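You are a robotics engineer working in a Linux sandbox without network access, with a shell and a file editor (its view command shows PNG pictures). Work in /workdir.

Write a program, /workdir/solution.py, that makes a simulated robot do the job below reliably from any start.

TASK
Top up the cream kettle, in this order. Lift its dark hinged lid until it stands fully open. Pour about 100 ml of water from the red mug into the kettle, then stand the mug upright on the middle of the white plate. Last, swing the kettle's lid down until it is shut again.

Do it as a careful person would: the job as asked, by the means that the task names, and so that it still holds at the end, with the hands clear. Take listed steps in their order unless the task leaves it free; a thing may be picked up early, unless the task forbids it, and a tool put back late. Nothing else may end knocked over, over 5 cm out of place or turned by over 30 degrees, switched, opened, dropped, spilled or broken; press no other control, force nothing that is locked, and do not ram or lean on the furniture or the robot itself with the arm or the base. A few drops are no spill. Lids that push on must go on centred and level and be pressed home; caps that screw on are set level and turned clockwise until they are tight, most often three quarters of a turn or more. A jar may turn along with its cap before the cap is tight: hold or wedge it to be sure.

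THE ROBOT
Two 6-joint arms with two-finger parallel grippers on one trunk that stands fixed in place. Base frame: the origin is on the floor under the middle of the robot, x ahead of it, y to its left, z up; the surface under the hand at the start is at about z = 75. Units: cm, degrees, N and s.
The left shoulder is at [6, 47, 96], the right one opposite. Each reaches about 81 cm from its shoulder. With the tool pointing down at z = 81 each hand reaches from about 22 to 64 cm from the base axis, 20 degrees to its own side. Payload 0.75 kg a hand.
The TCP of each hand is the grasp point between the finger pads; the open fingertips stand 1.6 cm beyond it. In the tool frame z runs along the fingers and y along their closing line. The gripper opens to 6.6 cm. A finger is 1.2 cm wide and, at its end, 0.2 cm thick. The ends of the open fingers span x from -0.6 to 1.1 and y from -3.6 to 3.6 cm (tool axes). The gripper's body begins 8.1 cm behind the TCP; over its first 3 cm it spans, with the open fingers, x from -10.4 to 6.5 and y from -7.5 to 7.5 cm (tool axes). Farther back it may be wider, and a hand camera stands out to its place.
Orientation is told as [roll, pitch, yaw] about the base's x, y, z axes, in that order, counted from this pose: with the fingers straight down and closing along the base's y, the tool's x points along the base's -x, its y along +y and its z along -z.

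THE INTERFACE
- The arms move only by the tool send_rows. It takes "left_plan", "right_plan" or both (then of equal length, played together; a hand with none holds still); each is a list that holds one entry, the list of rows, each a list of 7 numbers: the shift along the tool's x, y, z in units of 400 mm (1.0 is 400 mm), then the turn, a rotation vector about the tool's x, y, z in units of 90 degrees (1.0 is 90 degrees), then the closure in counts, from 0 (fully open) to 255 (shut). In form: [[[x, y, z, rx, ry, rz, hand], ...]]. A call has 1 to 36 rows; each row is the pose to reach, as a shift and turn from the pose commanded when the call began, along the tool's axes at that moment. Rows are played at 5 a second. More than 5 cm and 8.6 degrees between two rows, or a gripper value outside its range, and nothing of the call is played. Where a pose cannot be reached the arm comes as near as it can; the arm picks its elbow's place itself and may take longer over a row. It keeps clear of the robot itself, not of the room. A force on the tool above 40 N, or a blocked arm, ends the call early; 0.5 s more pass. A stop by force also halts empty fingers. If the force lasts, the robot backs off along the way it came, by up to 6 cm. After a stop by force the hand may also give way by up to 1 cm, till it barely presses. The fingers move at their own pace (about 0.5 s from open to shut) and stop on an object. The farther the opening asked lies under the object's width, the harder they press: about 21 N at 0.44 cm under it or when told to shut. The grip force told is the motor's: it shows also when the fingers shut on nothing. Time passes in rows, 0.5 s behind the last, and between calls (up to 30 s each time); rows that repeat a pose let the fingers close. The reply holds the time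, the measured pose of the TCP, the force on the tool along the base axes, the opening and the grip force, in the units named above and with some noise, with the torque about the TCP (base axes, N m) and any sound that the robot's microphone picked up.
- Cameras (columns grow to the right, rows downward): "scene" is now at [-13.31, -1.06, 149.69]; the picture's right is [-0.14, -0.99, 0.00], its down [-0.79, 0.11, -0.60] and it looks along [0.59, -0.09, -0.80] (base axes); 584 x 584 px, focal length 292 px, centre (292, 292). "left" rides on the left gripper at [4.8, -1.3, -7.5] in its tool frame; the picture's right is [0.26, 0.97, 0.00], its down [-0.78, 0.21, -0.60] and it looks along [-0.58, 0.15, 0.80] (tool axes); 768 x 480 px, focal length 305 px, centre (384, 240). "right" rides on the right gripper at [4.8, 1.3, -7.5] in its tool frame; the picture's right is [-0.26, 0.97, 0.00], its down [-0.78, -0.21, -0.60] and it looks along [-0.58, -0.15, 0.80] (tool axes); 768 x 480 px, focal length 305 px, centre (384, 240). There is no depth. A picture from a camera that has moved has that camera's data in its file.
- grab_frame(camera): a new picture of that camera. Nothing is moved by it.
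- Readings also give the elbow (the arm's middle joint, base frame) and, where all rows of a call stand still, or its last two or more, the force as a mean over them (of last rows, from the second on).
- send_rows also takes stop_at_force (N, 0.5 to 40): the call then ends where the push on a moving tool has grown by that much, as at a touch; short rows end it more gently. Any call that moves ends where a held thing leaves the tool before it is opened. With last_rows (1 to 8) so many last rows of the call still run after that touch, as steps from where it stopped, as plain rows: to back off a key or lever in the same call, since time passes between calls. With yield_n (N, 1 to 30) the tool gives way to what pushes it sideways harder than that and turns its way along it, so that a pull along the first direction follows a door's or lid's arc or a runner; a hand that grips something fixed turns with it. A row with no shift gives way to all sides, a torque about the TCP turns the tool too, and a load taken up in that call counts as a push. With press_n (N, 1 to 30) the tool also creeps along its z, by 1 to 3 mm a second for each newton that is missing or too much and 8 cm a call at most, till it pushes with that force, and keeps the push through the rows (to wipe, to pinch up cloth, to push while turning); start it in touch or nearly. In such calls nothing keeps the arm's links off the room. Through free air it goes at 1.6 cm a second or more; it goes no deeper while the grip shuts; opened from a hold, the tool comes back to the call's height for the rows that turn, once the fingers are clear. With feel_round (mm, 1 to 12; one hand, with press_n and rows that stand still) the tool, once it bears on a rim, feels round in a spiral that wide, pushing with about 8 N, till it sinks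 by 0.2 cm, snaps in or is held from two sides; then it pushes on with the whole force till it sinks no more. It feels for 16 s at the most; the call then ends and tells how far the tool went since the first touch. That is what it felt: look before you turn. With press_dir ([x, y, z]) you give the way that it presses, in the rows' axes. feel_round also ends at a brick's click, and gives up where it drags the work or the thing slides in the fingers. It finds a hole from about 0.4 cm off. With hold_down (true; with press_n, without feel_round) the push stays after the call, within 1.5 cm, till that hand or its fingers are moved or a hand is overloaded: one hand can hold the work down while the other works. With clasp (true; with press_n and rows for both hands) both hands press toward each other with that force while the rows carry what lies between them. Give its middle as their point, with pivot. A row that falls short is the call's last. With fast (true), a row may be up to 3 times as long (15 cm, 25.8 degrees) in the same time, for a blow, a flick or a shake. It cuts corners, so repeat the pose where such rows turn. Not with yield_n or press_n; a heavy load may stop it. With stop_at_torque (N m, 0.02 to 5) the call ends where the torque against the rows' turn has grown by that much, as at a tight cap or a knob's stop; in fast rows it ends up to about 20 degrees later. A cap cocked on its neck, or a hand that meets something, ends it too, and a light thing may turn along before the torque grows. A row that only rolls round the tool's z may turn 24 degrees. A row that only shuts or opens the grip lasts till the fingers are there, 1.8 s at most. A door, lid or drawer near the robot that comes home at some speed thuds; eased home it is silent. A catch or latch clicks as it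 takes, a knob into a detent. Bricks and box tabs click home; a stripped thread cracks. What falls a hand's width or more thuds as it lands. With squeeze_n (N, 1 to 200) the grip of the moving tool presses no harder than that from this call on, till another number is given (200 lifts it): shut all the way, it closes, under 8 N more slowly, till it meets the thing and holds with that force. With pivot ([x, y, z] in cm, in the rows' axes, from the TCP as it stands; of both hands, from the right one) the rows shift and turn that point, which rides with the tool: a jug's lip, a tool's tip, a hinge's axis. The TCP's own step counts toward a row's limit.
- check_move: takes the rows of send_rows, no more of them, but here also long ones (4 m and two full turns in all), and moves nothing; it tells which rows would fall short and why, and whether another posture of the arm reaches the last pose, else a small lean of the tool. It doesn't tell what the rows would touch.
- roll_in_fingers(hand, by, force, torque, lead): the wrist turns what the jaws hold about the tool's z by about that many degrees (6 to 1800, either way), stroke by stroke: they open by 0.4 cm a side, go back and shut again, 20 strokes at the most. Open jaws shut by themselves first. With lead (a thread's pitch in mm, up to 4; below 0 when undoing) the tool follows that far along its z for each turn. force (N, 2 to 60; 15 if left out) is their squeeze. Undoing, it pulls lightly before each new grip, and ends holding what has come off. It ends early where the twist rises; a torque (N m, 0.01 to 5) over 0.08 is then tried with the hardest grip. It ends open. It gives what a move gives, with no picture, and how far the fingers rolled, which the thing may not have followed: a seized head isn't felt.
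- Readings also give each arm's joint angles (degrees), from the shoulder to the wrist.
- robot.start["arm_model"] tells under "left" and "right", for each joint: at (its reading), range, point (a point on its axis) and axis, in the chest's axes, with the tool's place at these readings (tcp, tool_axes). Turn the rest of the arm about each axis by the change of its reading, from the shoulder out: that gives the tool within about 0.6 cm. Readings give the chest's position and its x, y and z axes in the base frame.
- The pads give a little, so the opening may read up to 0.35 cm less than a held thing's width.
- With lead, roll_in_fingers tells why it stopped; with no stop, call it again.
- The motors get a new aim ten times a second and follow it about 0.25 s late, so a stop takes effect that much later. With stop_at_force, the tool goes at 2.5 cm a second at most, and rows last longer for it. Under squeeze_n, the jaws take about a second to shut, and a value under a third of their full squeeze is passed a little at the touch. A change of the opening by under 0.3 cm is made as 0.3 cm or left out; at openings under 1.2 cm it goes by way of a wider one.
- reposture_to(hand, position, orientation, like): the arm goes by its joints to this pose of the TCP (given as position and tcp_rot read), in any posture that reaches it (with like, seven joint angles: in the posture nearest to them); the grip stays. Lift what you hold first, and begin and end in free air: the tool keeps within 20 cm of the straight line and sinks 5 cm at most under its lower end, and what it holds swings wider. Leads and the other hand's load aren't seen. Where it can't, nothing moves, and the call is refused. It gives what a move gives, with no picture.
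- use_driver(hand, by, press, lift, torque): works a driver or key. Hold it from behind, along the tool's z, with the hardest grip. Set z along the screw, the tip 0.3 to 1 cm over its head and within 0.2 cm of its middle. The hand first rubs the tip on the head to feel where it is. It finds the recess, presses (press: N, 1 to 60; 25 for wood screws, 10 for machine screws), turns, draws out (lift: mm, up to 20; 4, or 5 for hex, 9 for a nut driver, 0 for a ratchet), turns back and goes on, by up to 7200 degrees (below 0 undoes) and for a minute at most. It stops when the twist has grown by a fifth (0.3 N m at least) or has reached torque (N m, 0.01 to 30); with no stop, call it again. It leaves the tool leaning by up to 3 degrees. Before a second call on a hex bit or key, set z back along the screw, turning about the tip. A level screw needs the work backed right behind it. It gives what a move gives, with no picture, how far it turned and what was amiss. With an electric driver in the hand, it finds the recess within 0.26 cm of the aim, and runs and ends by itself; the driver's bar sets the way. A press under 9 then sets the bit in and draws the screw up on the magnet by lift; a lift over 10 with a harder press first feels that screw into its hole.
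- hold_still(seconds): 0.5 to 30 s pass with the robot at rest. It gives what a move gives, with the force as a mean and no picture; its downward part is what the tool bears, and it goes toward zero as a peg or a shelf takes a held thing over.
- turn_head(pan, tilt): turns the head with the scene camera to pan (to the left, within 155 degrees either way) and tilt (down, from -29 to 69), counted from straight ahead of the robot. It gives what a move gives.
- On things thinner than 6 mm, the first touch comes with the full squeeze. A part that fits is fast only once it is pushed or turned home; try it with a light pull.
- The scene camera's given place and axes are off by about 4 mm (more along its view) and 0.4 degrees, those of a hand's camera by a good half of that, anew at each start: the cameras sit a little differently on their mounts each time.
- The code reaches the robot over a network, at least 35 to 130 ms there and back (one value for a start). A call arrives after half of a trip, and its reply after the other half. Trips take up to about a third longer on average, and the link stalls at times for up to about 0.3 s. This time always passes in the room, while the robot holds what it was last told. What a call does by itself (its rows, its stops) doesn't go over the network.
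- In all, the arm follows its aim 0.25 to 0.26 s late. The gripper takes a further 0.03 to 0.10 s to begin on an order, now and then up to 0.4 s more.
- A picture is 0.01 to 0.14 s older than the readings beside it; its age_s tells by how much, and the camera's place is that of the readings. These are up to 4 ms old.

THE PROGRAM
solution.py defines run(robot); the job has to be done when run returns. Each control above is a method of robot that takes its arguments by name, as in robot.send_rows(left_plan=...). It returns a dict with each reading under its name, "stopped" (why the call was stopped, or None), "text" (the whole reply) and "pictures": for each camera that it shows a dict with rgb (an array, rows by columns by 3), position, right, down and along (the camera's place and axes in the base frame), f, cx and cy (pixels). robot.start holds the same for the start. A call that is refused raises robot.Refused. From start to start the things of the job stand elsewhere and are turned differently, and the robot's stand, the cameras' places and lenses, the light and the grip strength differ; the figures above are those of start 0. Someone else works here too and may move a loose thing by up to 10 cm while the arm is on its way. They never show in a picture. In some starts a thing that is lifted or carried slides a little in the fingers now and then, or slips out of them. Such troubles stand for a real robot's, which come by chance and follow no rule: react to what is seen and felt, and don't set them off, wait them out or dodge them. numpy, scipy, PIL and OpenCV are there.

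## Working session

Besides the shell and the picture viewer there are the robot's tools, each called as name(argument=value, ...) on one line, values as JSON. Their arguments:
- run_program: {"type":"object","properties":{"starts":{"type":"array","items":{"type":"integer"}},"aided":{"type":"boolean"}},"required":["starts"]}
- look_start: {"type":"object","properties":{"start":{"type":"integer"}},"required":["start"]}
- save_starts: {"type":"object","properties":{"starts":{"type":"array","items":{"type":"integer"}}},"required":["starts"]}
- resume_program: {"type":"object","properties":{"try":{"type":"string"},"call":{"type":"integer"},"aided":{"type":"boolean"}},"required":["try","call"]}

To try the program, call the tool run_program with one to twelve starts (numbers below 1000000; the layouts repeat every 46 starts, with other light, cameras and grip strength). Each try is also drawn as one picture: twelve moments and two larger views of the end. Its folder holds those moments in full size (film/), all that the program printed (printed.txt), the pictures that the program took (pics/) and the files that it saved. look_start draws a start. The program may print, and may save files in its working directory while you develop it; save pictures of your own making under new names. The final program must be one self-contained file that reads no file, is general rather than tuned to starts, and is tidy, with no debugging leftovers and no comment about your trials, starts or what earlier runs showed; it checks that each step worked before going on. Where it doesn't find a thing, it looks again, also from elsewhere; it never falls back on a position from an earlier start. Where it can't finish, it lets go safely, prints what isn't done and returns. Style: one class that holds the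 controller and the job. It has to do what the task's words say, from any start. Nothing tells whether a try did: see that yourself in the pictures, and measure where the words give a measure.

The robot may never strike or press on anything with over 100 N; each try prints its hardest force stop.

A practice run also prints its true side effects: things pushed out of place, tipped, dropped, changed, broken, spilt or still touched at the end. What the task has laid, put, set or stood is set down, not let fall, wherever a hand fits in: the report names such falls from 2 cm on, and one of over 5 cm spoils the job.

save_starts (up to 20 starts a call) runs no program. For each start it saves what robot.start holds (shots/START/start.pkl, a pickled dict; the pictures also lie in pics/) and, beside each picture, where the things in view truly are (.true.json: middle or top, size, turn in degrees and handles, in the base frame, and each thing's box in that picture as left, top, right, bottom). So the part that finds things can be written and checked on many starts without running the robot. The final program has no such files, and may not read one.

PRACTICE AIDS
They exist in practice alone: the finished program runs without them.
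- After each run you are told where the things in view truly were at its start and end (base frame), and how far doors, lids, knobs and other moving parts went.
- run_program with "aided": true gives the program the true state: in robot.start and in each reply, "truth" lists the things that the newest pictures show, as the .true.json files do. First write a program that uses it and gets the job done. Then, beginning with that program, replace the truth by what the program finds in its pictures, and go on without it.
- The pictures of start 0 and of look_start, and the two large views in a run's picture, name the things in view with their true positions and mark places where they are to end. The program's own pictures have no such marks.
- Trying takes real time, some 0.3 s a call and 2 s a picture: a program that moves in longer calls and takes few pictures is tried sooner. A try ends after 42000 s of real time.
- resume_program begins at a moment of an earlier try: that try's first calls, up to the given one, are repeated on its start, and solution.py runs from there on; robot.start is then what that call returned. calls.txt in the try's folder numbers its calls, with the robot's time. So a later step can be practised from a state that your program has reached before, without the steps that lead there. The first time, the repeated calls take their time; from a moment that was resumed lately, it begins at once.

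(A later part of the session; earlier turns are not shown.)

```bash
cd /workdir; ls runs; ls src dev; wc -l src/*
```

```text
003_start0
004_start0
004_start1
005_start0
006_start0
007_start0
008_start0
008_start1
008_start2
009_start10
009_start20
010_start12
010_start20
010_start27
010_start32
011_start13
011_start20
dev:
base.py
c1.py
c2.py
c3.py
c4.py
dev2.py
e1.py
e2.py
e3.py
e4.py
e5.py
e6.py
e7.py
e8.py
harness.py
hv.py
k1.py
kin.py
lay.py
lib.py
lp.py
mk.sh
q.py
t1.py
t2.py
t3.py
t_hand.py
t_scene.py
tile.py
vt.py
w1.py
z1.py
z2.py
z3.py
z4.py
z5.py
z6.py
z7.py

src:
a_geom.py
b_arm.py
c_vision.py
d_plan.py
e_ctrl.py
  212 src/a_geom.py
  104 src/b_arm.py
  219 src/c_vision.py
   96 src/d_plan.py
  217 src/e_ctrl.py
  848 total
```

```bash
cd /workdir; cat src/a_geom.py src/b_arm.py
```

```text
"""Top up the kettle: open its lid, pour 100 ml from the mug, stand the mug on the plate, shut the lid.

Lengths are in cm and angles in degrees. A pose is a 4 x 4 matrix, and most helpers also take arrays of them.
The frames of the kettle, the mug and the plate lie in the middle of the rim, x toward the handle and z up.
"""
import itertools

import cv2
import numpy as np
from scipy import ndimage, optimize
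from scipy.sparse.csgraph import dijkstra
from scipy.spatial import cKDTree
from scipy.spatial.transform import Rotation, Slerp

X, Y, Z = np.eye(3)
POUR_ML = 100.0
TABLE_Z = 75.0

KETTLE_HEIGHT, KETTLE_R, SPOUT_X = 19.6, 5.8, -8.15
LID_R, LID_CUT_X, LID_OPEN, LID_AJAR = 5.93, -4.25, 82.0, 3.0
HINGE, KNOB, KNOB_R = np.array([5.8, 0, 0.3]), np.array([-1.6, 0, 2.6]), 1.25
MUG_HEIGHT, MUG_R, MUG_GLAZE_R, MUG_INNER_R, MUG_DEPTH = 9.5, 3.9, 3.78, 3.4, 8.9
PLATE_HEIGHT, PLATE_R, PLATE_WELL = 2.2, 10.0, 0.8
DARK, PALE, RED, NOT_RED, WOOD = range(5)


# ---------------------------------------------------------------- geometry

def length(v):
    return np.linalg.norm(v, axis=-1)


def unit(v):
    return np.asarray(v, float) / length(v)[..., None]


def wrap(angle):
    return (angle + 180.0) % 360.0 - 180.0


def ramp(value, low, high):
    return np.clip((value - low) / (high - low), 0, 1)


def heading(angle):
    a = np.radians(angle)
    return np.stack([np.cos(a), np.sin(a), np.zeros_like(a)], -1)


def bearing(v):
    return np.degrees(np.arctan2(v[..., 1], v[..., 0]))


def shift(direction, distance=1.0):
    vector = np.asarray(distance)[..., None] * direction
    pose = np.tile(np.eye(4), vector.shape[:-1] + (1, 1))
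    pose[..., :3, 3] = vector
    return pose


def turn(axis, angle):
    cross = np.pad(np.cross(np.eye(3), axis), (0, 1))
    a = np.radians(angle)[..., None, None]
    return np.eye(4) + np.sin(a) * cross + (1 - np.cos(a)) * cross @ cross


def twist(vector):
    """The turn that a rotation vector stands for."""
    return turn(unit(vector + 1e-12), length(vector))


def twist_of(pose):
    return Rotation.from_matrix(pose[..., :3, :3]).as_rotvec(degrees=True)


def spot(pose):
    return pose[..., :3, 3]


def attitude(pose):
    return shift(-spot(pose)) @ pose


def yaw_of(pose):
    return bearing(pose[..., :3, 0])


def tilt_of(pose):
    return np.degrees(np.arccos(np.clip(pose[..., 2, 2], -1, 1)))


def upright(position, yaw):
    return shift(position) @ turn(Z, yaw)


def invert(pose):
    return np.linalg.inv(pose)


def place(pose, points):
    return points @ np.swapaxes(pose[..., :3, :3], -1, -2) + spot(pose)[..., None, :]


def paces(poses, step, swing):
    """How far along a path each of its poses lies, in paces of step cm or swing degrees."""
    moves = invert(poses[:-1]) @ poses[1:]
    return np.r_[0, np.cumsum(np.maximum(length(spot(moves)) / step, length(twist_of(moves)) / swing) + 1e-6)]


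def resample(poses, marks, wanted):
    wanted = np.clip(wanted, marks[0], marks[-1])
    result = shift(np.column_stack([np.interp(wanted, marks, column) for column in spot(poses).T]))
    result[:, :3, :3] = Slerp(marks, Rotation.from_matrix(poses[:, :3, :3]))(wanted).as_matrix()
    return result


def subdivide(poses, step, swing):
    marks = paces(poses, step, swing)
    return resample(poses, marks, np.linspace(0, marks[-1], int(marks[-1]) + 2))


def combinations(*choices):
    return np.array(list(itertools.product(*choices)), float).T


# ---------------------------------------------------------------- shapes, as clouds of surface points

def circle(radius, z=0.0, start=0.0, end=360.0, count=120):
    return radius * heading(np.linspace(start, end, count, endpoint=False)) + z * Z


def polyline(corners, gap):
    corners = np.asarray(corners, float)
    run = np.r_[0, np.cumsum(length(np.diff(corners, axis=0)))]
    at = np.linspace(0, run[-1], int(run[-1] / gap) + 2)
    return np.column_stack([np.interp(at, run, column) for column in corners.T])


def lathe(profile, gap):
    return np.vstack([circle(r, z, count=int(2 * np.pi * r / gap) + 1) for r, z in polyline(profile, gap)])


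def tube(corners, radius, gap):
    """A round bar along a line of (x, z) corners."""
    line = polyline([(x, 0, z) for x, z in corners], gap)
    side = np.cross(unit(np.gradient(line, axis=0)), Y)
    return np.vstack([line + a * side + b * Y for a, b, _ in circle(radius, count=int(2 * np.pi * radius / gap) + 1)])


def box(xs, ys, zs, gap):
    axes = [np.linspace(a, b, int(np.ceil(abs(b - a) / gap)) + 1) for a, b in (xs, ys, zs)]
    points = np.stack(np.meshgrid(*axes), -1).reshape(-1, 3)
    return points[((points == points.min(0)) | (points == points.max(0))).any(1)]


def painted(*parts):
    return np.vstack([p for p, _ in parts]), np.concatenate([np.full(len(p), colour) for p, colour in parts])


def lid_pose(angle):
    """The lid's pose in the kettle's frame."""
    return shift(HINGE) @ turn(Y, angle) @ shift(-HINGE)


def lid_shape(gap):
    dome = lathe([(0, 1.35), (2.5, 1.2), (4.5, 0.8), (LID_R, 0.35), (LID_R, 0.05), (0, 0.05)], gap)
    knob = lathe([(0, 0.45), (0.9, 0.45), (KNOB_R, 0), (0.4, -0.6), (0.4, -1.3)], gap)
    return np.vstack([dome[dome[:, 0] > LID_CUT_X], KNOB + knob])


def with_spout(points):
    """Draws points of the kettle's round wall out into its spout."""
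    beak = ramp(np.abs(bearing(points)), 138, 180) ** 1.6 * ramp(points[:, 2], -5, 0)
    return points + np.outer(beak, (SPOUT_X + KETTLE_R) * X)


def kettle_shape(gap, lid_angle=None):
    body = with_spout(lathe([(KETTLE_R, 0), (7.6, -18.0)], gap))
    handle = tube([(6, -1.8), (9.8, -1.4), (11.6, -2.4), (12.4, -4.5), (12.5, -12.5), (11.4, -14.6), (7.5, -15.8)], 1.15, gap)
    parts = [(body, PALE), (lathe([(7.75, -18.2), (7.75, -KETTLE_HEIGHT)], gap), DARK), (handle, DARK)]
    if lid_angle is not None:
        mouth = np.vstack([body[body[:, 2] > -gap / 2] * share for share in np.arange(0.9, 0, -gap / 8)])
        parts += [(mouth, DARK), (place(lid_pose(lid_angle), lid_shape(gap)), DARK)]
    return painted(*parts)


def mug_shape(gap):
    handle = tube([(3.9, -1.7), (5.6, -1.4), (6.7, -2.3), (7.0, -3.8), (6.2, -5.8), (3.9, -7.6)], 0.75, gap)
    return painted((lathe([(MUG_R, -0.2), (MUG_R, -MUG_HEIGHT), (0, -MUG_HEIGHT)], gap), RED), (handle, RED),
                   (lathe([(MUG_GLAZE_R, 0), (0, 0)], gap), NOT_RED))


def plate_shape(gap):
    return painted((lathe([(PLATE_R, 0), (6, PLATE_WELL - PLATE_HEIGHT), (0, PLATE_WELL - PLATE_HEIGHT)], gap), PALE))


def finger_shape(side, opening, gap):
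    """One finger in the tool's frame: a wedge that widens from its tip toward the rail."""
    slices = []
    for z in np.r_[np.arange(1.6, -4.2, -gap), np.arange(-4.2, -7.6, -gap)]:
        t = min(1.0, (1.6 - z) / 5.8)
        slices.append(box((-0.35 - 1.95 * t, 0.85 + 1.5 * t), (0, 0.2 + 2.2 * t), (z, z), gap))
    return (np.vstack(slices) + opening / 2 * Y) * [1, side, 1]


def hand_shape(gap, opening=None):
    """The rail, the motor, the wrist, the camera brackets and, given their opening, the fingers."""
    parts = [box((-3.3, 2), (-7.5, 7.5), (-9.8, -7.5), gap), box((-3.5, 2.5), (-3, 3), (-23, -9.8), gap),
             box((-10.6, -3.5), (-2.6, 2.6), (-13.3, -9.3), gap), box((2, 6.5), (-2.8, 2.8), (-9.2, -7), gap)]
    return np.vstack(parts + [finger_shape(side, opening, gap / 2) for side in (-1, 1) if opening is not None])


# ---------------------------------------------------------------- the arms and the room round them

SHOULDERS = {"left": np.array([6.0, 47.0, 96.0]), "right": np.array([6.0, -47.0, 96.0])}
UPPER_ARM, FOREARM, WRIST_TO_TCP, UPPER_ARM_KINK = 30.585, 30.0, 19.98, 11.24
LOWEST = np.array([-175, -104, 2, -175, 6, -175])  # the wrist is kept bent one way, off its singular pose
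HIGHEST = np.array([175, 70, 178, 175, 126, 175])
JOINT_PLAY = np.array([0.25, 1.05, 0.45, 0.4, 0.35, 0.4])  # how far friction holds each joint behind its command
JOINT_SAG = np.array([0, -0.3, 0, 0, 0, 0])  # and how far the arm's weight does
FULL_OPENING = 6.6
TRUNK_FRONT, TRUNK_TOP = 19.0, 84.0
DOWN = turn(Y, 180)


def joints_of(hand, tool):
    wrist = spot(tool) - WRIST_TO_TCP * tool[..., :3, 2] - SHOULDERS[hand]
    reach = length(wrist)

    def corner(near, far):
        return np.degrees(np.arccos(np.clip((near ** 2 + reach ** 2 - far ** 2) / (2 * near * reach), -1, 1)))

    slope = np.degrees(np.arccos(wrist[..., 2] / reach))
    upper, fore = slope - corner(UPPER_ARM, FOREARM) - UPPER_ARM_KINK, slope + corner(FOREARM, UPPER_ARM)
    rest = turn(Y, -fore) @ turn(Z, -bearing(wrist)) @ tool
    return np.stack([bearing(wrist), upper, fore - upper,
                     bearing(rest[..., :2, 2]), tilt_of(rest), bearing(rest[..., 2, :2] * [-1, 1])], -1)


def tool_of(hand, joints):
    waist, shoulder, elbow, roll, bend, spin = np.moveaxis(joints, -1, 0)
    return (shift(SHOULDERS[hand]) @ turn(Z, waist) @ turn(Y, shoulder + UPPER_ARM_KINK) @ shift(Z, UPPER_ARM)
            @ turn(Y, elbow - UPPER_ARM_KINK) @ shift(Z, FOREARM)
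            @ turn(Z, roll) @ turn(Y, bend) @ turn(Z, spin) @ shift(Z, WRIST_TO_TCP))


def unease(margin):
    """The cost of a margin: none from 1 on, and growing without bound as it shrinks to nothing."""
    return np.where(margin > 0, (1 / np.clip(margin, 1e-3, 1) - 1) ** 2, np.inf)


def strain(hand, tools):
    """The cost of poses for being near full stretch, a joint's limit, or the hand meeting its own forearm."""
    joints = joints_of(hand, tools)
    forearm = turn(Z, -joints[..., 5]) @ turn(Y, -joints[..., 4])
    bracket = place(np.swapaxes(forearm, -1, -2), np.array([[-10.6, -2.6, 6.7], [-10.6, 2.6, 6.7]]))
    margins = [ramp(joints[..., 2] - UPPER_ARM_KINK, 14, 40),
               ramp(np.minimum(joints - LOWEST, HIGHEST - joints).min(-1), 0, 16),
               ramp(length(np.maximum(bracket, [-np.inf, -np.inf, 0])).min(-1), 4, 7)]
    return unease(np.array(margins)).sum(0)


def crowding(room, tools, body, wanted):
    """The cost of poses for bringing a cloud nearer than wanted to the room's things, the table or the trunk."""
    points = place(tools, body)
    trunk = np.hypot(np.maximum(points[..., 0] - TRUNK_FRONT, 0), np.maximum(points[..., 2] - TRUNK_TOP, 0))
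    gaps = np.min([room.query(points, distance_upper_bound=wanted)[0], points[..., 2] - TABLE_Z, trunk], 0)
    return unease(ramp(gaps.min(-1), 0.8, wanted))


def route(hand, start, goal, room, body, mug_in_tool=None):
    """A clear path between two poses through a random web of waypoints; a held mug is kept from tipping."""
    rng, count = np.random.default_rng(0), 160
    to_wrist = shift(Z, -WRIST_TO_TCP)
    ends = np.array([start, goal]) @ to_wrist
    share = rng.uniform(0, 1, count)
    like = attitude(resample(ends, [0, 1], rng.uniform(-0.5, 1.5, count)))
    if mug_in_tool is None:
        level = np.tile(DOWN, (count, 1, 1))
    else:
        level = turn(Z, yaw_of(like @ mug_in_tool)) @ attitude(invert(mug_in_tool))
    like[::2] = level[::2]
    spin = turn(Z, rng.uniform(-180, 180, count) * rng.choice([0, 0.3, 1], count))
    scatter = rng.normal([0, 0, 4], 6, (count, 3))
    nodes = np.concatenate([ends, shift(spot(resample(ends, [0, 1], share)) + scatter) @ spin @ like])
    nodes = nodes[(strain(hand, nodes @ invert(to_wrist)) < 2) | (np.arange(count + 2) < 2)]
    joints = joints_of(hand, nodes @ invert(to_wrist))
    costs = length((joints[:, None] - joints) * [1, 1, 0.6, 0.3, 0.4, 0.2]) + 3

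    def leg(a, b):
        return subdivide(nodes[[a, b]], 1.5, 4) @ invert(to_wrist)

    def hardship(tools):
        if np.abs(np.diff(joints_of(hand, tools), axis=0)).max() > 30:
            return np.inf
        if mug_in_tool is not None and tilt_of(tools @ mug_in_tool).max() > 5 + tilt_of([start, goal] @ mug_in_tool).max():
            return np.inf
        each = strain(hand, tools) + crowding(room, tools, body, 5.0)
        at_an_end = np.min([length(spot(tools) - spot(end)) + length(twist_of(invert(end) @ tools)) / 4 for end in (start, goal)], 0) < 3
        return 4 * np.where(at_an_end, np.minimum(each, 10), each).sum()

    judged = set()
    while True:
        total, before = dijkstra(costs, indices=0, return_predecessors=True)
        if total[1] > 2000:
            raise RuntimeError(f"the {hand} arm has no clear way")
        legs = [(before[1], 1)]
        while legs[0][0]:
            legs.insert(0, (before[legs[0][0]], legs[0][0]))
        if judged.issuperset(legs):
            return [leg(a, b) for a, b in legs]
        for a, b in set(legs) - judged:
            costs[a, b] = costs[b, a] = costs[a, b] + hardship(leg(a, b))
            judged.update([(a, b), (b, a)])
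```

```bash
cd /workdir; cat src/c_vision.py src/d_plan.py
```

```text
# ---------------------------------------------------------------- pictures

def project(view, points):
    """Pixel places (column, row) of points; the middle of the first pixel is (0, 0)."""
    ray = np.asarray(points) - view["position"]
    scale = view["f"] / np.maximum(ray @ view["along"], 0.3)
    return np.stack([view["cx"] - 0.5 + ray @ view["right"] * scale, view["cy"] - 0.5 + ray @ view["down"] * scale], -1)


def sample(image, pixels):
    """Values of a one-channel image at pixel places, NaN outside it."""
    return ndimage.map_coordinates(image, [pixels[..., 1], pixels[..., 0]], order=1, cval=np.nan)


def level_grid(centre, half, cell):
    steps = np.arange(-half, half + cell / 2, cell)
    return centre + steps[:, None, None] * X + steps[None, :, None] * Y


def colour_maps(view):
    """How much of each of the five colours every pixel has, with the wooden table as the reference."""
    rgb = view["rgb"].astype(np.float32)
    table = project(view, level_grid(np.array([50, 0, TABLE_Z]), 40, 1.0)).reshape(-1, 2)
    seen = np.column_stack([sample(rgb[..., k], table) for k in range(3)])
    wood = seen[seen[:, 0] > 1.25 * seen[:, 2] + 8]
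    if len(wood) > 50:
        rgb *= np.array([185, 148, 100], np.float32) / np.median(wood, 0)
    r, g, b = rgb.transpose(2, 0, 1)
    grey = 1 - ramp((r - b) / (r + b + 20), 0.1, 0.22)
    red = ramp((r - g) / (r + g + 20), 0.17, 0.33)
    light = ramp(g, 85, 125)
    return np.stack([(1 - light) * np.maximum(grey, 1 - ramp(r, 50, 90)) * (1 - red), light * grey, red, 1 - red,
                     (1 - grey) * (1 - red) * ramp(r, 50, 90)])


def render(view, points, colours):
    """The pixels that a painted cloud covers and the colour of the nearest point in each."""
    pixels = np.rint(project(view, points)).astype(int)
    order = np.argsort(points @ view["along"])
    _, first = np.unique(pixels[order, 0] * 100003 + pixels[order, 1], return_index=True)
    return order[first]


def agreement(view, maps, points, colours):
    """The share of the points (last but one axis) that show their colour."""
    pixels = project(view, points)
    total = sum(np.nan_to_num(sample(maps[c], pixels[..., colours == c, :])).sum(-1) for c in np.unique(colours))
    return total / len(colours)


def outline_share(view, points, colours):
    """The share of a painted cloud's outline along which the picture has an edge."""
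    shown = render(view, points, colours)
    pixels = np.rint(project(view, points[shown])).astype(int)
    corner = pixels.min(0) - 6
    mask = np.zeros((pixels.max(0) - corner + 7)[::-1], np.uint8)
    mask[pixels[:, 1] - corner[1], pixels[:, 0] - corner[0]] = 1
    mask = cv2.morphologyEx(mask, cv2.MORPH_CLOSE, np.ones((3, 3), np.uint8))
    rows, columns = np.nonzero(mask > cv2.erode(mask, np.ones((3, 3), np.uint8)))
    down, right = np.gradient(ndimage.gaussian_filter(mask.astype(float), 1.5))
    normals = unit(np.column_stack([right[rows, columns], down[rows, columns]]) + 1e-9)
    probes = np.column_stack([columns, rows]) + corner
    step = [np.nan_to_num(sample(c, probes + 1.5 * normals) - sample(c, probes - 1.5 * normals))
            for c in np.log(view["rgb"].astype(np.float32) + 20).transpose(2, 0, 1)]
    return ramp(np.abs(step).max(0), 0.08, 0.25).mean()


def match_shape(view, maps, shape, position, yaws):
    """Slides and turns an upright shape near a place till it covers most of its colours."""
    points, colours = shape

    def slide(start, yaw, half, cell):
        turned = place(turn(Z, yaw), points)
        shown = render(view, start + turned, colours)
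        places = level_grid(start, half, cell).reshape(-1, 3)
        shares = agreement(view, maps, places[:, None] + turned[shown], colours[shown])
        return {"score": (shares.max() - 0.25) * len(shown), "share": shares.max(), "at": places[shares.argmax()], "yaw": yaw}

    def best_of(start, some_yaws, half, cell):
        return max((slide(start, yaw, half, cell) for yaw in some_yaws), key=lambda found: found["score"])

    best = best_of(slide(position, yaws[0], 3.0, 0.6)["at"], yaws, 1.0, 0.5)
    if len(yaws) > 1:
        best = best_of(best["at"], best["yaw"] + np.arange(-8, 9, 2), 0.6, 0.2)
    best = slide(best["at"], best["yaw"], 0.5, 0.1)
    pose = upright(best["at"], best["yaw"])
    return {"pose": pose, "score": best["score"], "quality": best["share"] * outline_share(view, place(pose, points), colours)}


def likely_places(view, maps, shape, height, ring, count):
    """Places on the table where the picture shows the round part of a shape and little of its colour beside it."""
    points, colours = shape
    places = level_grid(np.array([50, 0, TABLE_Z + height]), 62, 1.0)[25:92]
    middle = places[33, 62]
    shown = render(view, middle + points, colours)
    shown = shown[np.hypot(points[shown, 0], points[shown, 1]) < ring - 1.5]
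    shown = shown[::len(shown) // 150 + 1]
    score = np.min([agreement(view, maps, places[:, :, None] + points[part], colours[part])
                    for part in (shown[colours[shown] == c] for c in np.unique(colours[shown]))], 0)
    around = circle(ring, count=24)
    score -= 0.5 * agreement(view, maps, places[:, :, None] + around, np.full(24, colours[shown].min()))
    peaks = np.argwhere(score == ndimage.maximum_filter(score, 9))
    return [places[i, j] for i, j in sorted(peaks, key=lambda ij: -score[ij[0], ij[1]])[:count]]


def find_shape(view, maps, shape, height, ring, yaws):
    """The best match for an upright shape anywhere on the table."""
    matches = [match_shape(view, maps, shape, position, yaws) for position in likely_places(view, maps, shape, height, ring, 4)]
    return max(matches, key=lambda match: match["quality"])


def silhouette(view, points, margin):
    """The pixels that a convex cloud covers."""
    mask = np.zeros(view["rgb"].shape[:2], np.uint8)
    cv2.fillConvexPoly(mask, cv2.convexHull(project(view, points).astype(np.int32)), 1)
    return cv2.dilate(mask, np.ones((2 * margin + 1,) * 2, np.uint8)) > 0


def finger_mask(view, tool, opening):
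    """Where a hand camera sees its own fingers."""
    fingers = [finger_shape(side, opening, 0.6) for side in (-1, 1)]
    return np.any([silhouette(view, place(tool, finger[(finger[:, 2] > back) & (finger[:, 2] < front)]), 10)
                   for finger in fingers for back, front in ((-4.3, 2), (-7, -4.1))], 0)


def brightness(view):
    """A picture in which the lid is dark against the kettle and the table."""
    image = np.log(view["rgb"].astype(np.float32) + 15) @ np.float32([1.3, 0, -0.75])
    return np.where(view["hidden"], np.nan, cv2.GaussianBlur(image, (0, 0), 0.8))


def warmth(view):
    """A picture in which white glaze is dark against the mug's red and the table."""
    image = np.log(view["rgb"].astype(np.float32) + 15) @ np.float32([1.2, -0.6, -0.6])
    return np.where(view["hidden"], np.nan, cv2.GaussianBlur(image, (0, 0), 0.8))


def edge(points, sign=1.0):
    """An edge along points that run anticlockwise from above; sign 1: the feature grows outward, 0: either way."""
    return np.column_stack([points, unit(np.gradient(points, axis=0)), np.full(len(points), sign)])


def search_edges(view, feature, edges, pose, reach, scales=(1.0,)):
    """Moves a level outline over the picture, by scales nearer and farther too, to where it meets the most edges."""
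    cell = 0.15
    plan = sample(feature, project(view, level_grid(spot(pose), reach + 12, cell)))
    slopes = [np.nan_to_num(s) for s in np.gradient(cv2.GaussianBlur(plan, (0, 0), 1.2))]
    slopes = [s - cv2.GaussianBlur(s, (0, 0), 3.0) for s in slopes]
    slopes = [s / (np.hypot(*slopes) + 0.06) for s in slopes]
    points = place(attitude(pose), edges[:, :3])
    outward = np.cross(place(attitude(pose), edges[:, 3:6]), Z) * edges[:, 6:]
    middle, span, half = len(plan) // 2, int(reach / cell), int(12 / cell)
    best = (-1.0, spot(pose))
    for scale in scales:
        cells = tuple((np.rint(points[:, :2] * scale / cell).astype(int) + half).T)
        score = 0
        for slope, part in zip(slopes, outward.T):
            kernel = np.zeros((2 * half + 1,) * 2, np.float32)
            np.add.at(kernel, cells, part)
            score = score + cv2.filter2D(slope.astype(np.float32), -1, kernel)
        score = score[middle - span:middle + span + 1, middle - span:middle + span + 1]
        seen = spot(pose) + np.r_[(np.array(np.unravel_index(score.argmax(), score.shape)) - span) * cell, 0]
        best = max(best, (score.max(), view["position"] + (seen - view["position"]) / scale), key=lambda b: b[0])
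    return shift(best[1]) @ attitude(pose)


def fit_edges(view, feature, edges, pose, leeway, widths=(0.6, 0.35, 0.2, 0.12)):
    """Draws a pose onto the picture's edges, searching ever narrower bands.

    leeway tells how freely it may shift and turn. Returns the pose and the share of the edges in view that were met.
    """
    def posed(change):
        return pose @ shift(change[:3]) @ twist(change[3:])

    def misses(change):
        return ((project(view, place(posed(change), edges[:, :3])) - found) * normals).sum(1)

    def residuals(change):
        miss = misses(change) / (band / 5)
        return np.r_[weight * np.sign(miss) * band / 5 * np.sqrt(np.log1p(miss ** 2)), 3 * change / leeway]

    change = np.zeros(6)
    for width in widths:
        now = posed(change)
        pixels = project(view, place(now, edges[:, :3]))
        along = unit(project(view, place(now, edges[:, :3] + 0.01 * edges[:, 3:6])) - pixels)
        normals = np.column_stack([-along[:, 1], along[:, 0]])
        band = max(3.0, width * view["f"] / length(spot(now) - view["position"]))
        steps = np.arange(-band, band + 0.01, 0.25)
        probes = pixels[:, None] + steps[:, None] * normals[:, None]
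        rise = np.nan_to_num(sample(feature, probes + normals[:, None]) - sample(feature, probes - normals[:, None]))
        rise = ndimage.gaussian_filter(rise, (0.6, 1.5))
        rise = np.where(edges[:, 6:] == 0, np.abs(rise), rise * edges[:, 6:])
        found = pixels + steps[rise.argmax(1), None] * normals
        weight = ramp(rise.max(1), 0.025, 0.08)
        change = optimize.least_squares(residuals, change, max_nfev=25).x
    in_view = max(np.isfinite(sample(feature, pixels)).sum(), 0.3 * len(edges))
    return posed(change), np.sum(weight * (np.abs(misses(change)) < max(1.5, band / 3))) / in_view


def handle_turn(view, mug):
    """How far the mug's handle is turned from where its pose has it."""
    points = mug_shape(0.5)[0]
    body = silhouette(view, place(mug, points[points[:, 0] <= MUG_R]), 4)
    red, green = view["rgb"].astype(np.float32).transpose(2, 0, 1)[:2]
    evidence = np.where(body | view["hidden"], 0, ramp((red - green) / (red + green + 20), 0.13, 0.26) - 0.4)
    turns = np.arange(-180, 180, 3.0)
    scores = np.nan_to_num(sample(evidence, project(view, place(mug @ turn(Z, turns), points[points[:, 0] > 5])))).mean(1)
    return turns[np.argmax(ndimage.gaussian_filter1d(scores, 1, mode="wrap") - np.abs(turns) / 2000)]


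MUG_RIM = edge(circle(MUG_GLAZE_R))
PLATE_RIM = edge(circle(PLATE_R))
KETTLE_RIM = edge(with_spout(circle(KETTLE_R, 0, 25, 335)), 0)
LID_EDGES = np.vstack([edge(circle(LID_R, 0.3, -132, 132)),
                       edge(polyline([(LID_CUT_X, 3.6, 0.4), (LID_CUT_X, -3.6, 0.4)], 0.2), 0)])
LOOSE, STANDING, IN_HAND = np.array([[9, 9, 9, 6, 6, 10], [9, 9, 0.3, 0.7, 0.7, 10], [9, 9, 9, 30, 30, 1]])


# ---------------------------------------------------------------- grips and paths

PAD = np.array([0.2, 0, 0.7])
RIM_DEPTH = 0.9
KNOB_OPENING, FORK_OPENING, RIM_OPENING = 4.6, 5.6, 3.2


def path_strain(hand, paths):
    """The worst strain along each path; a path on which a joint would have to go the other way round is ruled out."""
    jumps = np.abs(np.diff(joints_of(hand, paths), axis=-2)).max((-1, -2))
    return np.where(jumps < 100, strain(hand, paths).max(-1), np.inf)


def cheapest(costs, further_cost, limit=12.0):
    """The index and total of the cheapest choice under a limit; further costs are worked out only while they matter."""
    best = None, limit
    for index in np.argsort(costs):
        if costs[index] >= best[1]:
            break
        best = min(best, (index, costs[index] + further_cost(index)), key=lambda choice: choice[1])
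    return best


def knob_grip(lid_angle, swivel, lean_shut, lean_open):
    """The tool on the lid's knob, in the kettle's frame; the knob may pivot between the pads as the lid rises."""
    lean = lean_shut + (lean_open - lean_shut) * ramp(lid_angle, 0, LID_OPEN)
    return lid_pose(lid_angle) @ shift(KNOB) @ turn(Z, swivel) @ DOWN @ turn(Y, lean) @ shift(-PAD)


def plan_knob(hand, kettle, swing):
    """The best (swivel, lean_shut, lean_open) for taking the lid by its knob through a swing, and its cost."""
    leans = range(-50, 51, 10)
    grips = combinations(range(0, 360, 10), leans, leans)
    paths = kettle @ knob_grip(np.linspace(0, swing, 8), *grips[..., None])
    paths = np.concatenate([shift(Z, 3.5) @ paths[:, :1] @ shift(Z, -2), paths, paths[:, -1:] @ shift(Z, -3)], 1)
    pivoting = np.abs(grips[2] - grips[1])
    costs = path_strain(hand, paths) + (pivoting / 60) ** 2 + ((grips[1] - 10) / 45) ** 2 + (grips[2] / 55) ** 4
    room, body = cKDTree(place(kettle, kettle_shape(0.7)[0])), hand_shape(2.0)
    index, cost = cheapest(costs, lambda i: crowding(room, paths[i], body, 4.0).max(), 6.0)
    return (None, np.inf) if index is None else (grips[:, index], cost)


def fork(lid_angle, side, deep):
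    """The open fingers astride the lid's front edge, in the kettle's frame; deep, they reach round its knob too."""
    stages = [LID_AJAR, 45, LID_OPEN]
    tips = np.array([(-3.0, 0, -1.15), (-1.8, 0, -0.5), (1.0, 0, -0.9)] if deep else [(-3.0, 0, -1.15), (-2.4, 0, 0), (-2.4, 0, 0)])
    tip = lid_pose(lid_angle) @ shift(np.stack([np.interp(lid_angle, stages, column) for column in tips.T], -1))
    return (shift(spot(tip)) @ turn(Y, 90 + np.interp(lid_angle, stages, [45, 50, 55] if deep else [45, 42, 35]))
            @ shift(np.array([-FORK_OPENING / 2, 0, -1.6])) @ turn(Z, 90 * side) @ shift(X, -PAD[0]))


def rim_grip(azimuth, side, lean):
    """The tool pinching the mug's wall, in the mug's frame; a positive lean brings the camera over the mug."""
    return (turn(Z, azimuth) @ shift(np.array([(MUG_R + MUG_INNER_R) / 2, 0, -RIM_DEPTH])) @ turn(Z, 90 * side)
            @ DOWN @ turn(Y, lean) @ shift(X, -PAD[0]))


def pouring(tilt, aim, lip, extra_height):
    """The mug in the kettle's frame, tipped toward a heading over the point of its rim at the azimuth lip."""
    slope = np.radians(np.maximum(tilt, 30))
    height = extra_height + np.maximum(4.3 / np.tan(slope) + 2.4 / np.sin(slope), 3.5)
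    return (shift(X, -0.8) @ turn(Z, aim) @ shift(X, -1.5) @ shift(Z, height) @ turn(Y, tilt)
            @ shift(X, -MUG_R) @ turn(Z, -lip))


def viewpoints(hand, thing, camera_in_tool, room, count):
    """Tool poses from which the hand camera sees a thing, with the wrist in postures as unlike as can be."""
    around, slant, roll = combinations(range(0, 360, 30), (10, 25, 40), range(0, 360, 30))
    tools = (thing @ turn(Z, around) @ turn(Y, slant) @ shift(Z, 19) @ DOWN @ turn(Z, roll) @ turn(X, -10)
             @ invert(camera_in_tool))
    tools = tools[strain(hand, tools) < 0.5]
    tools = tools[crowding(room, tools, hand_shape(2.0, FULL_OPENING), 6.0) < 0.1]
    if len(tools) < count:
        raise RuntimeError(f"the {hand} hand can't get a look")
    postures = joints_of(hand, tools) * [0, 0, 0, 1, 1.5, 0.4]
    chosen = [length(postures - postures.mean(0)).argmin()]
    while len(chosen) < count:
        chosen.append(length(postures[:, None] - postures[chosen]).min(1).argmax())
    return tools[sorted(chosen, key=lambda index: postures[index, 5])]


def fit_offsets(hand, joints, seen_from_tool, guess):
    """The joints' zero errors and the camera's shift that make sightings of a standing thing agree, and the misses."""
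    def sightings(x):
        return tool_of(hand, joints + x[:6]) @ shift(x[6:]) @ seen_from_tool

    def residuals(x):
        poses = sightings(x)
        middle, yaws = spot(poses).mean(0), wrap(yaw_of(poses) - yaw_of(guess))
        return np.r_[(spot(poses) - middle).ravel() / 0.15, (middle - spot(guess)) / [1.0, 1.0, 0.1],
                     np.degrees(poses[:, :2, 2]).ravel() / 3, yaws / 8, x / [2.5, 0.7, 0.7, 4, 2, 2.5, 0.25, 0.25, 0.3]]

    x = optimize.least_squares(residuals, np.zeros(9), loss="soft_l1").x
    return x[:6], x[6:], length(spot(sightings(x)) - np.median(spot(sightings(x)), 0))
```

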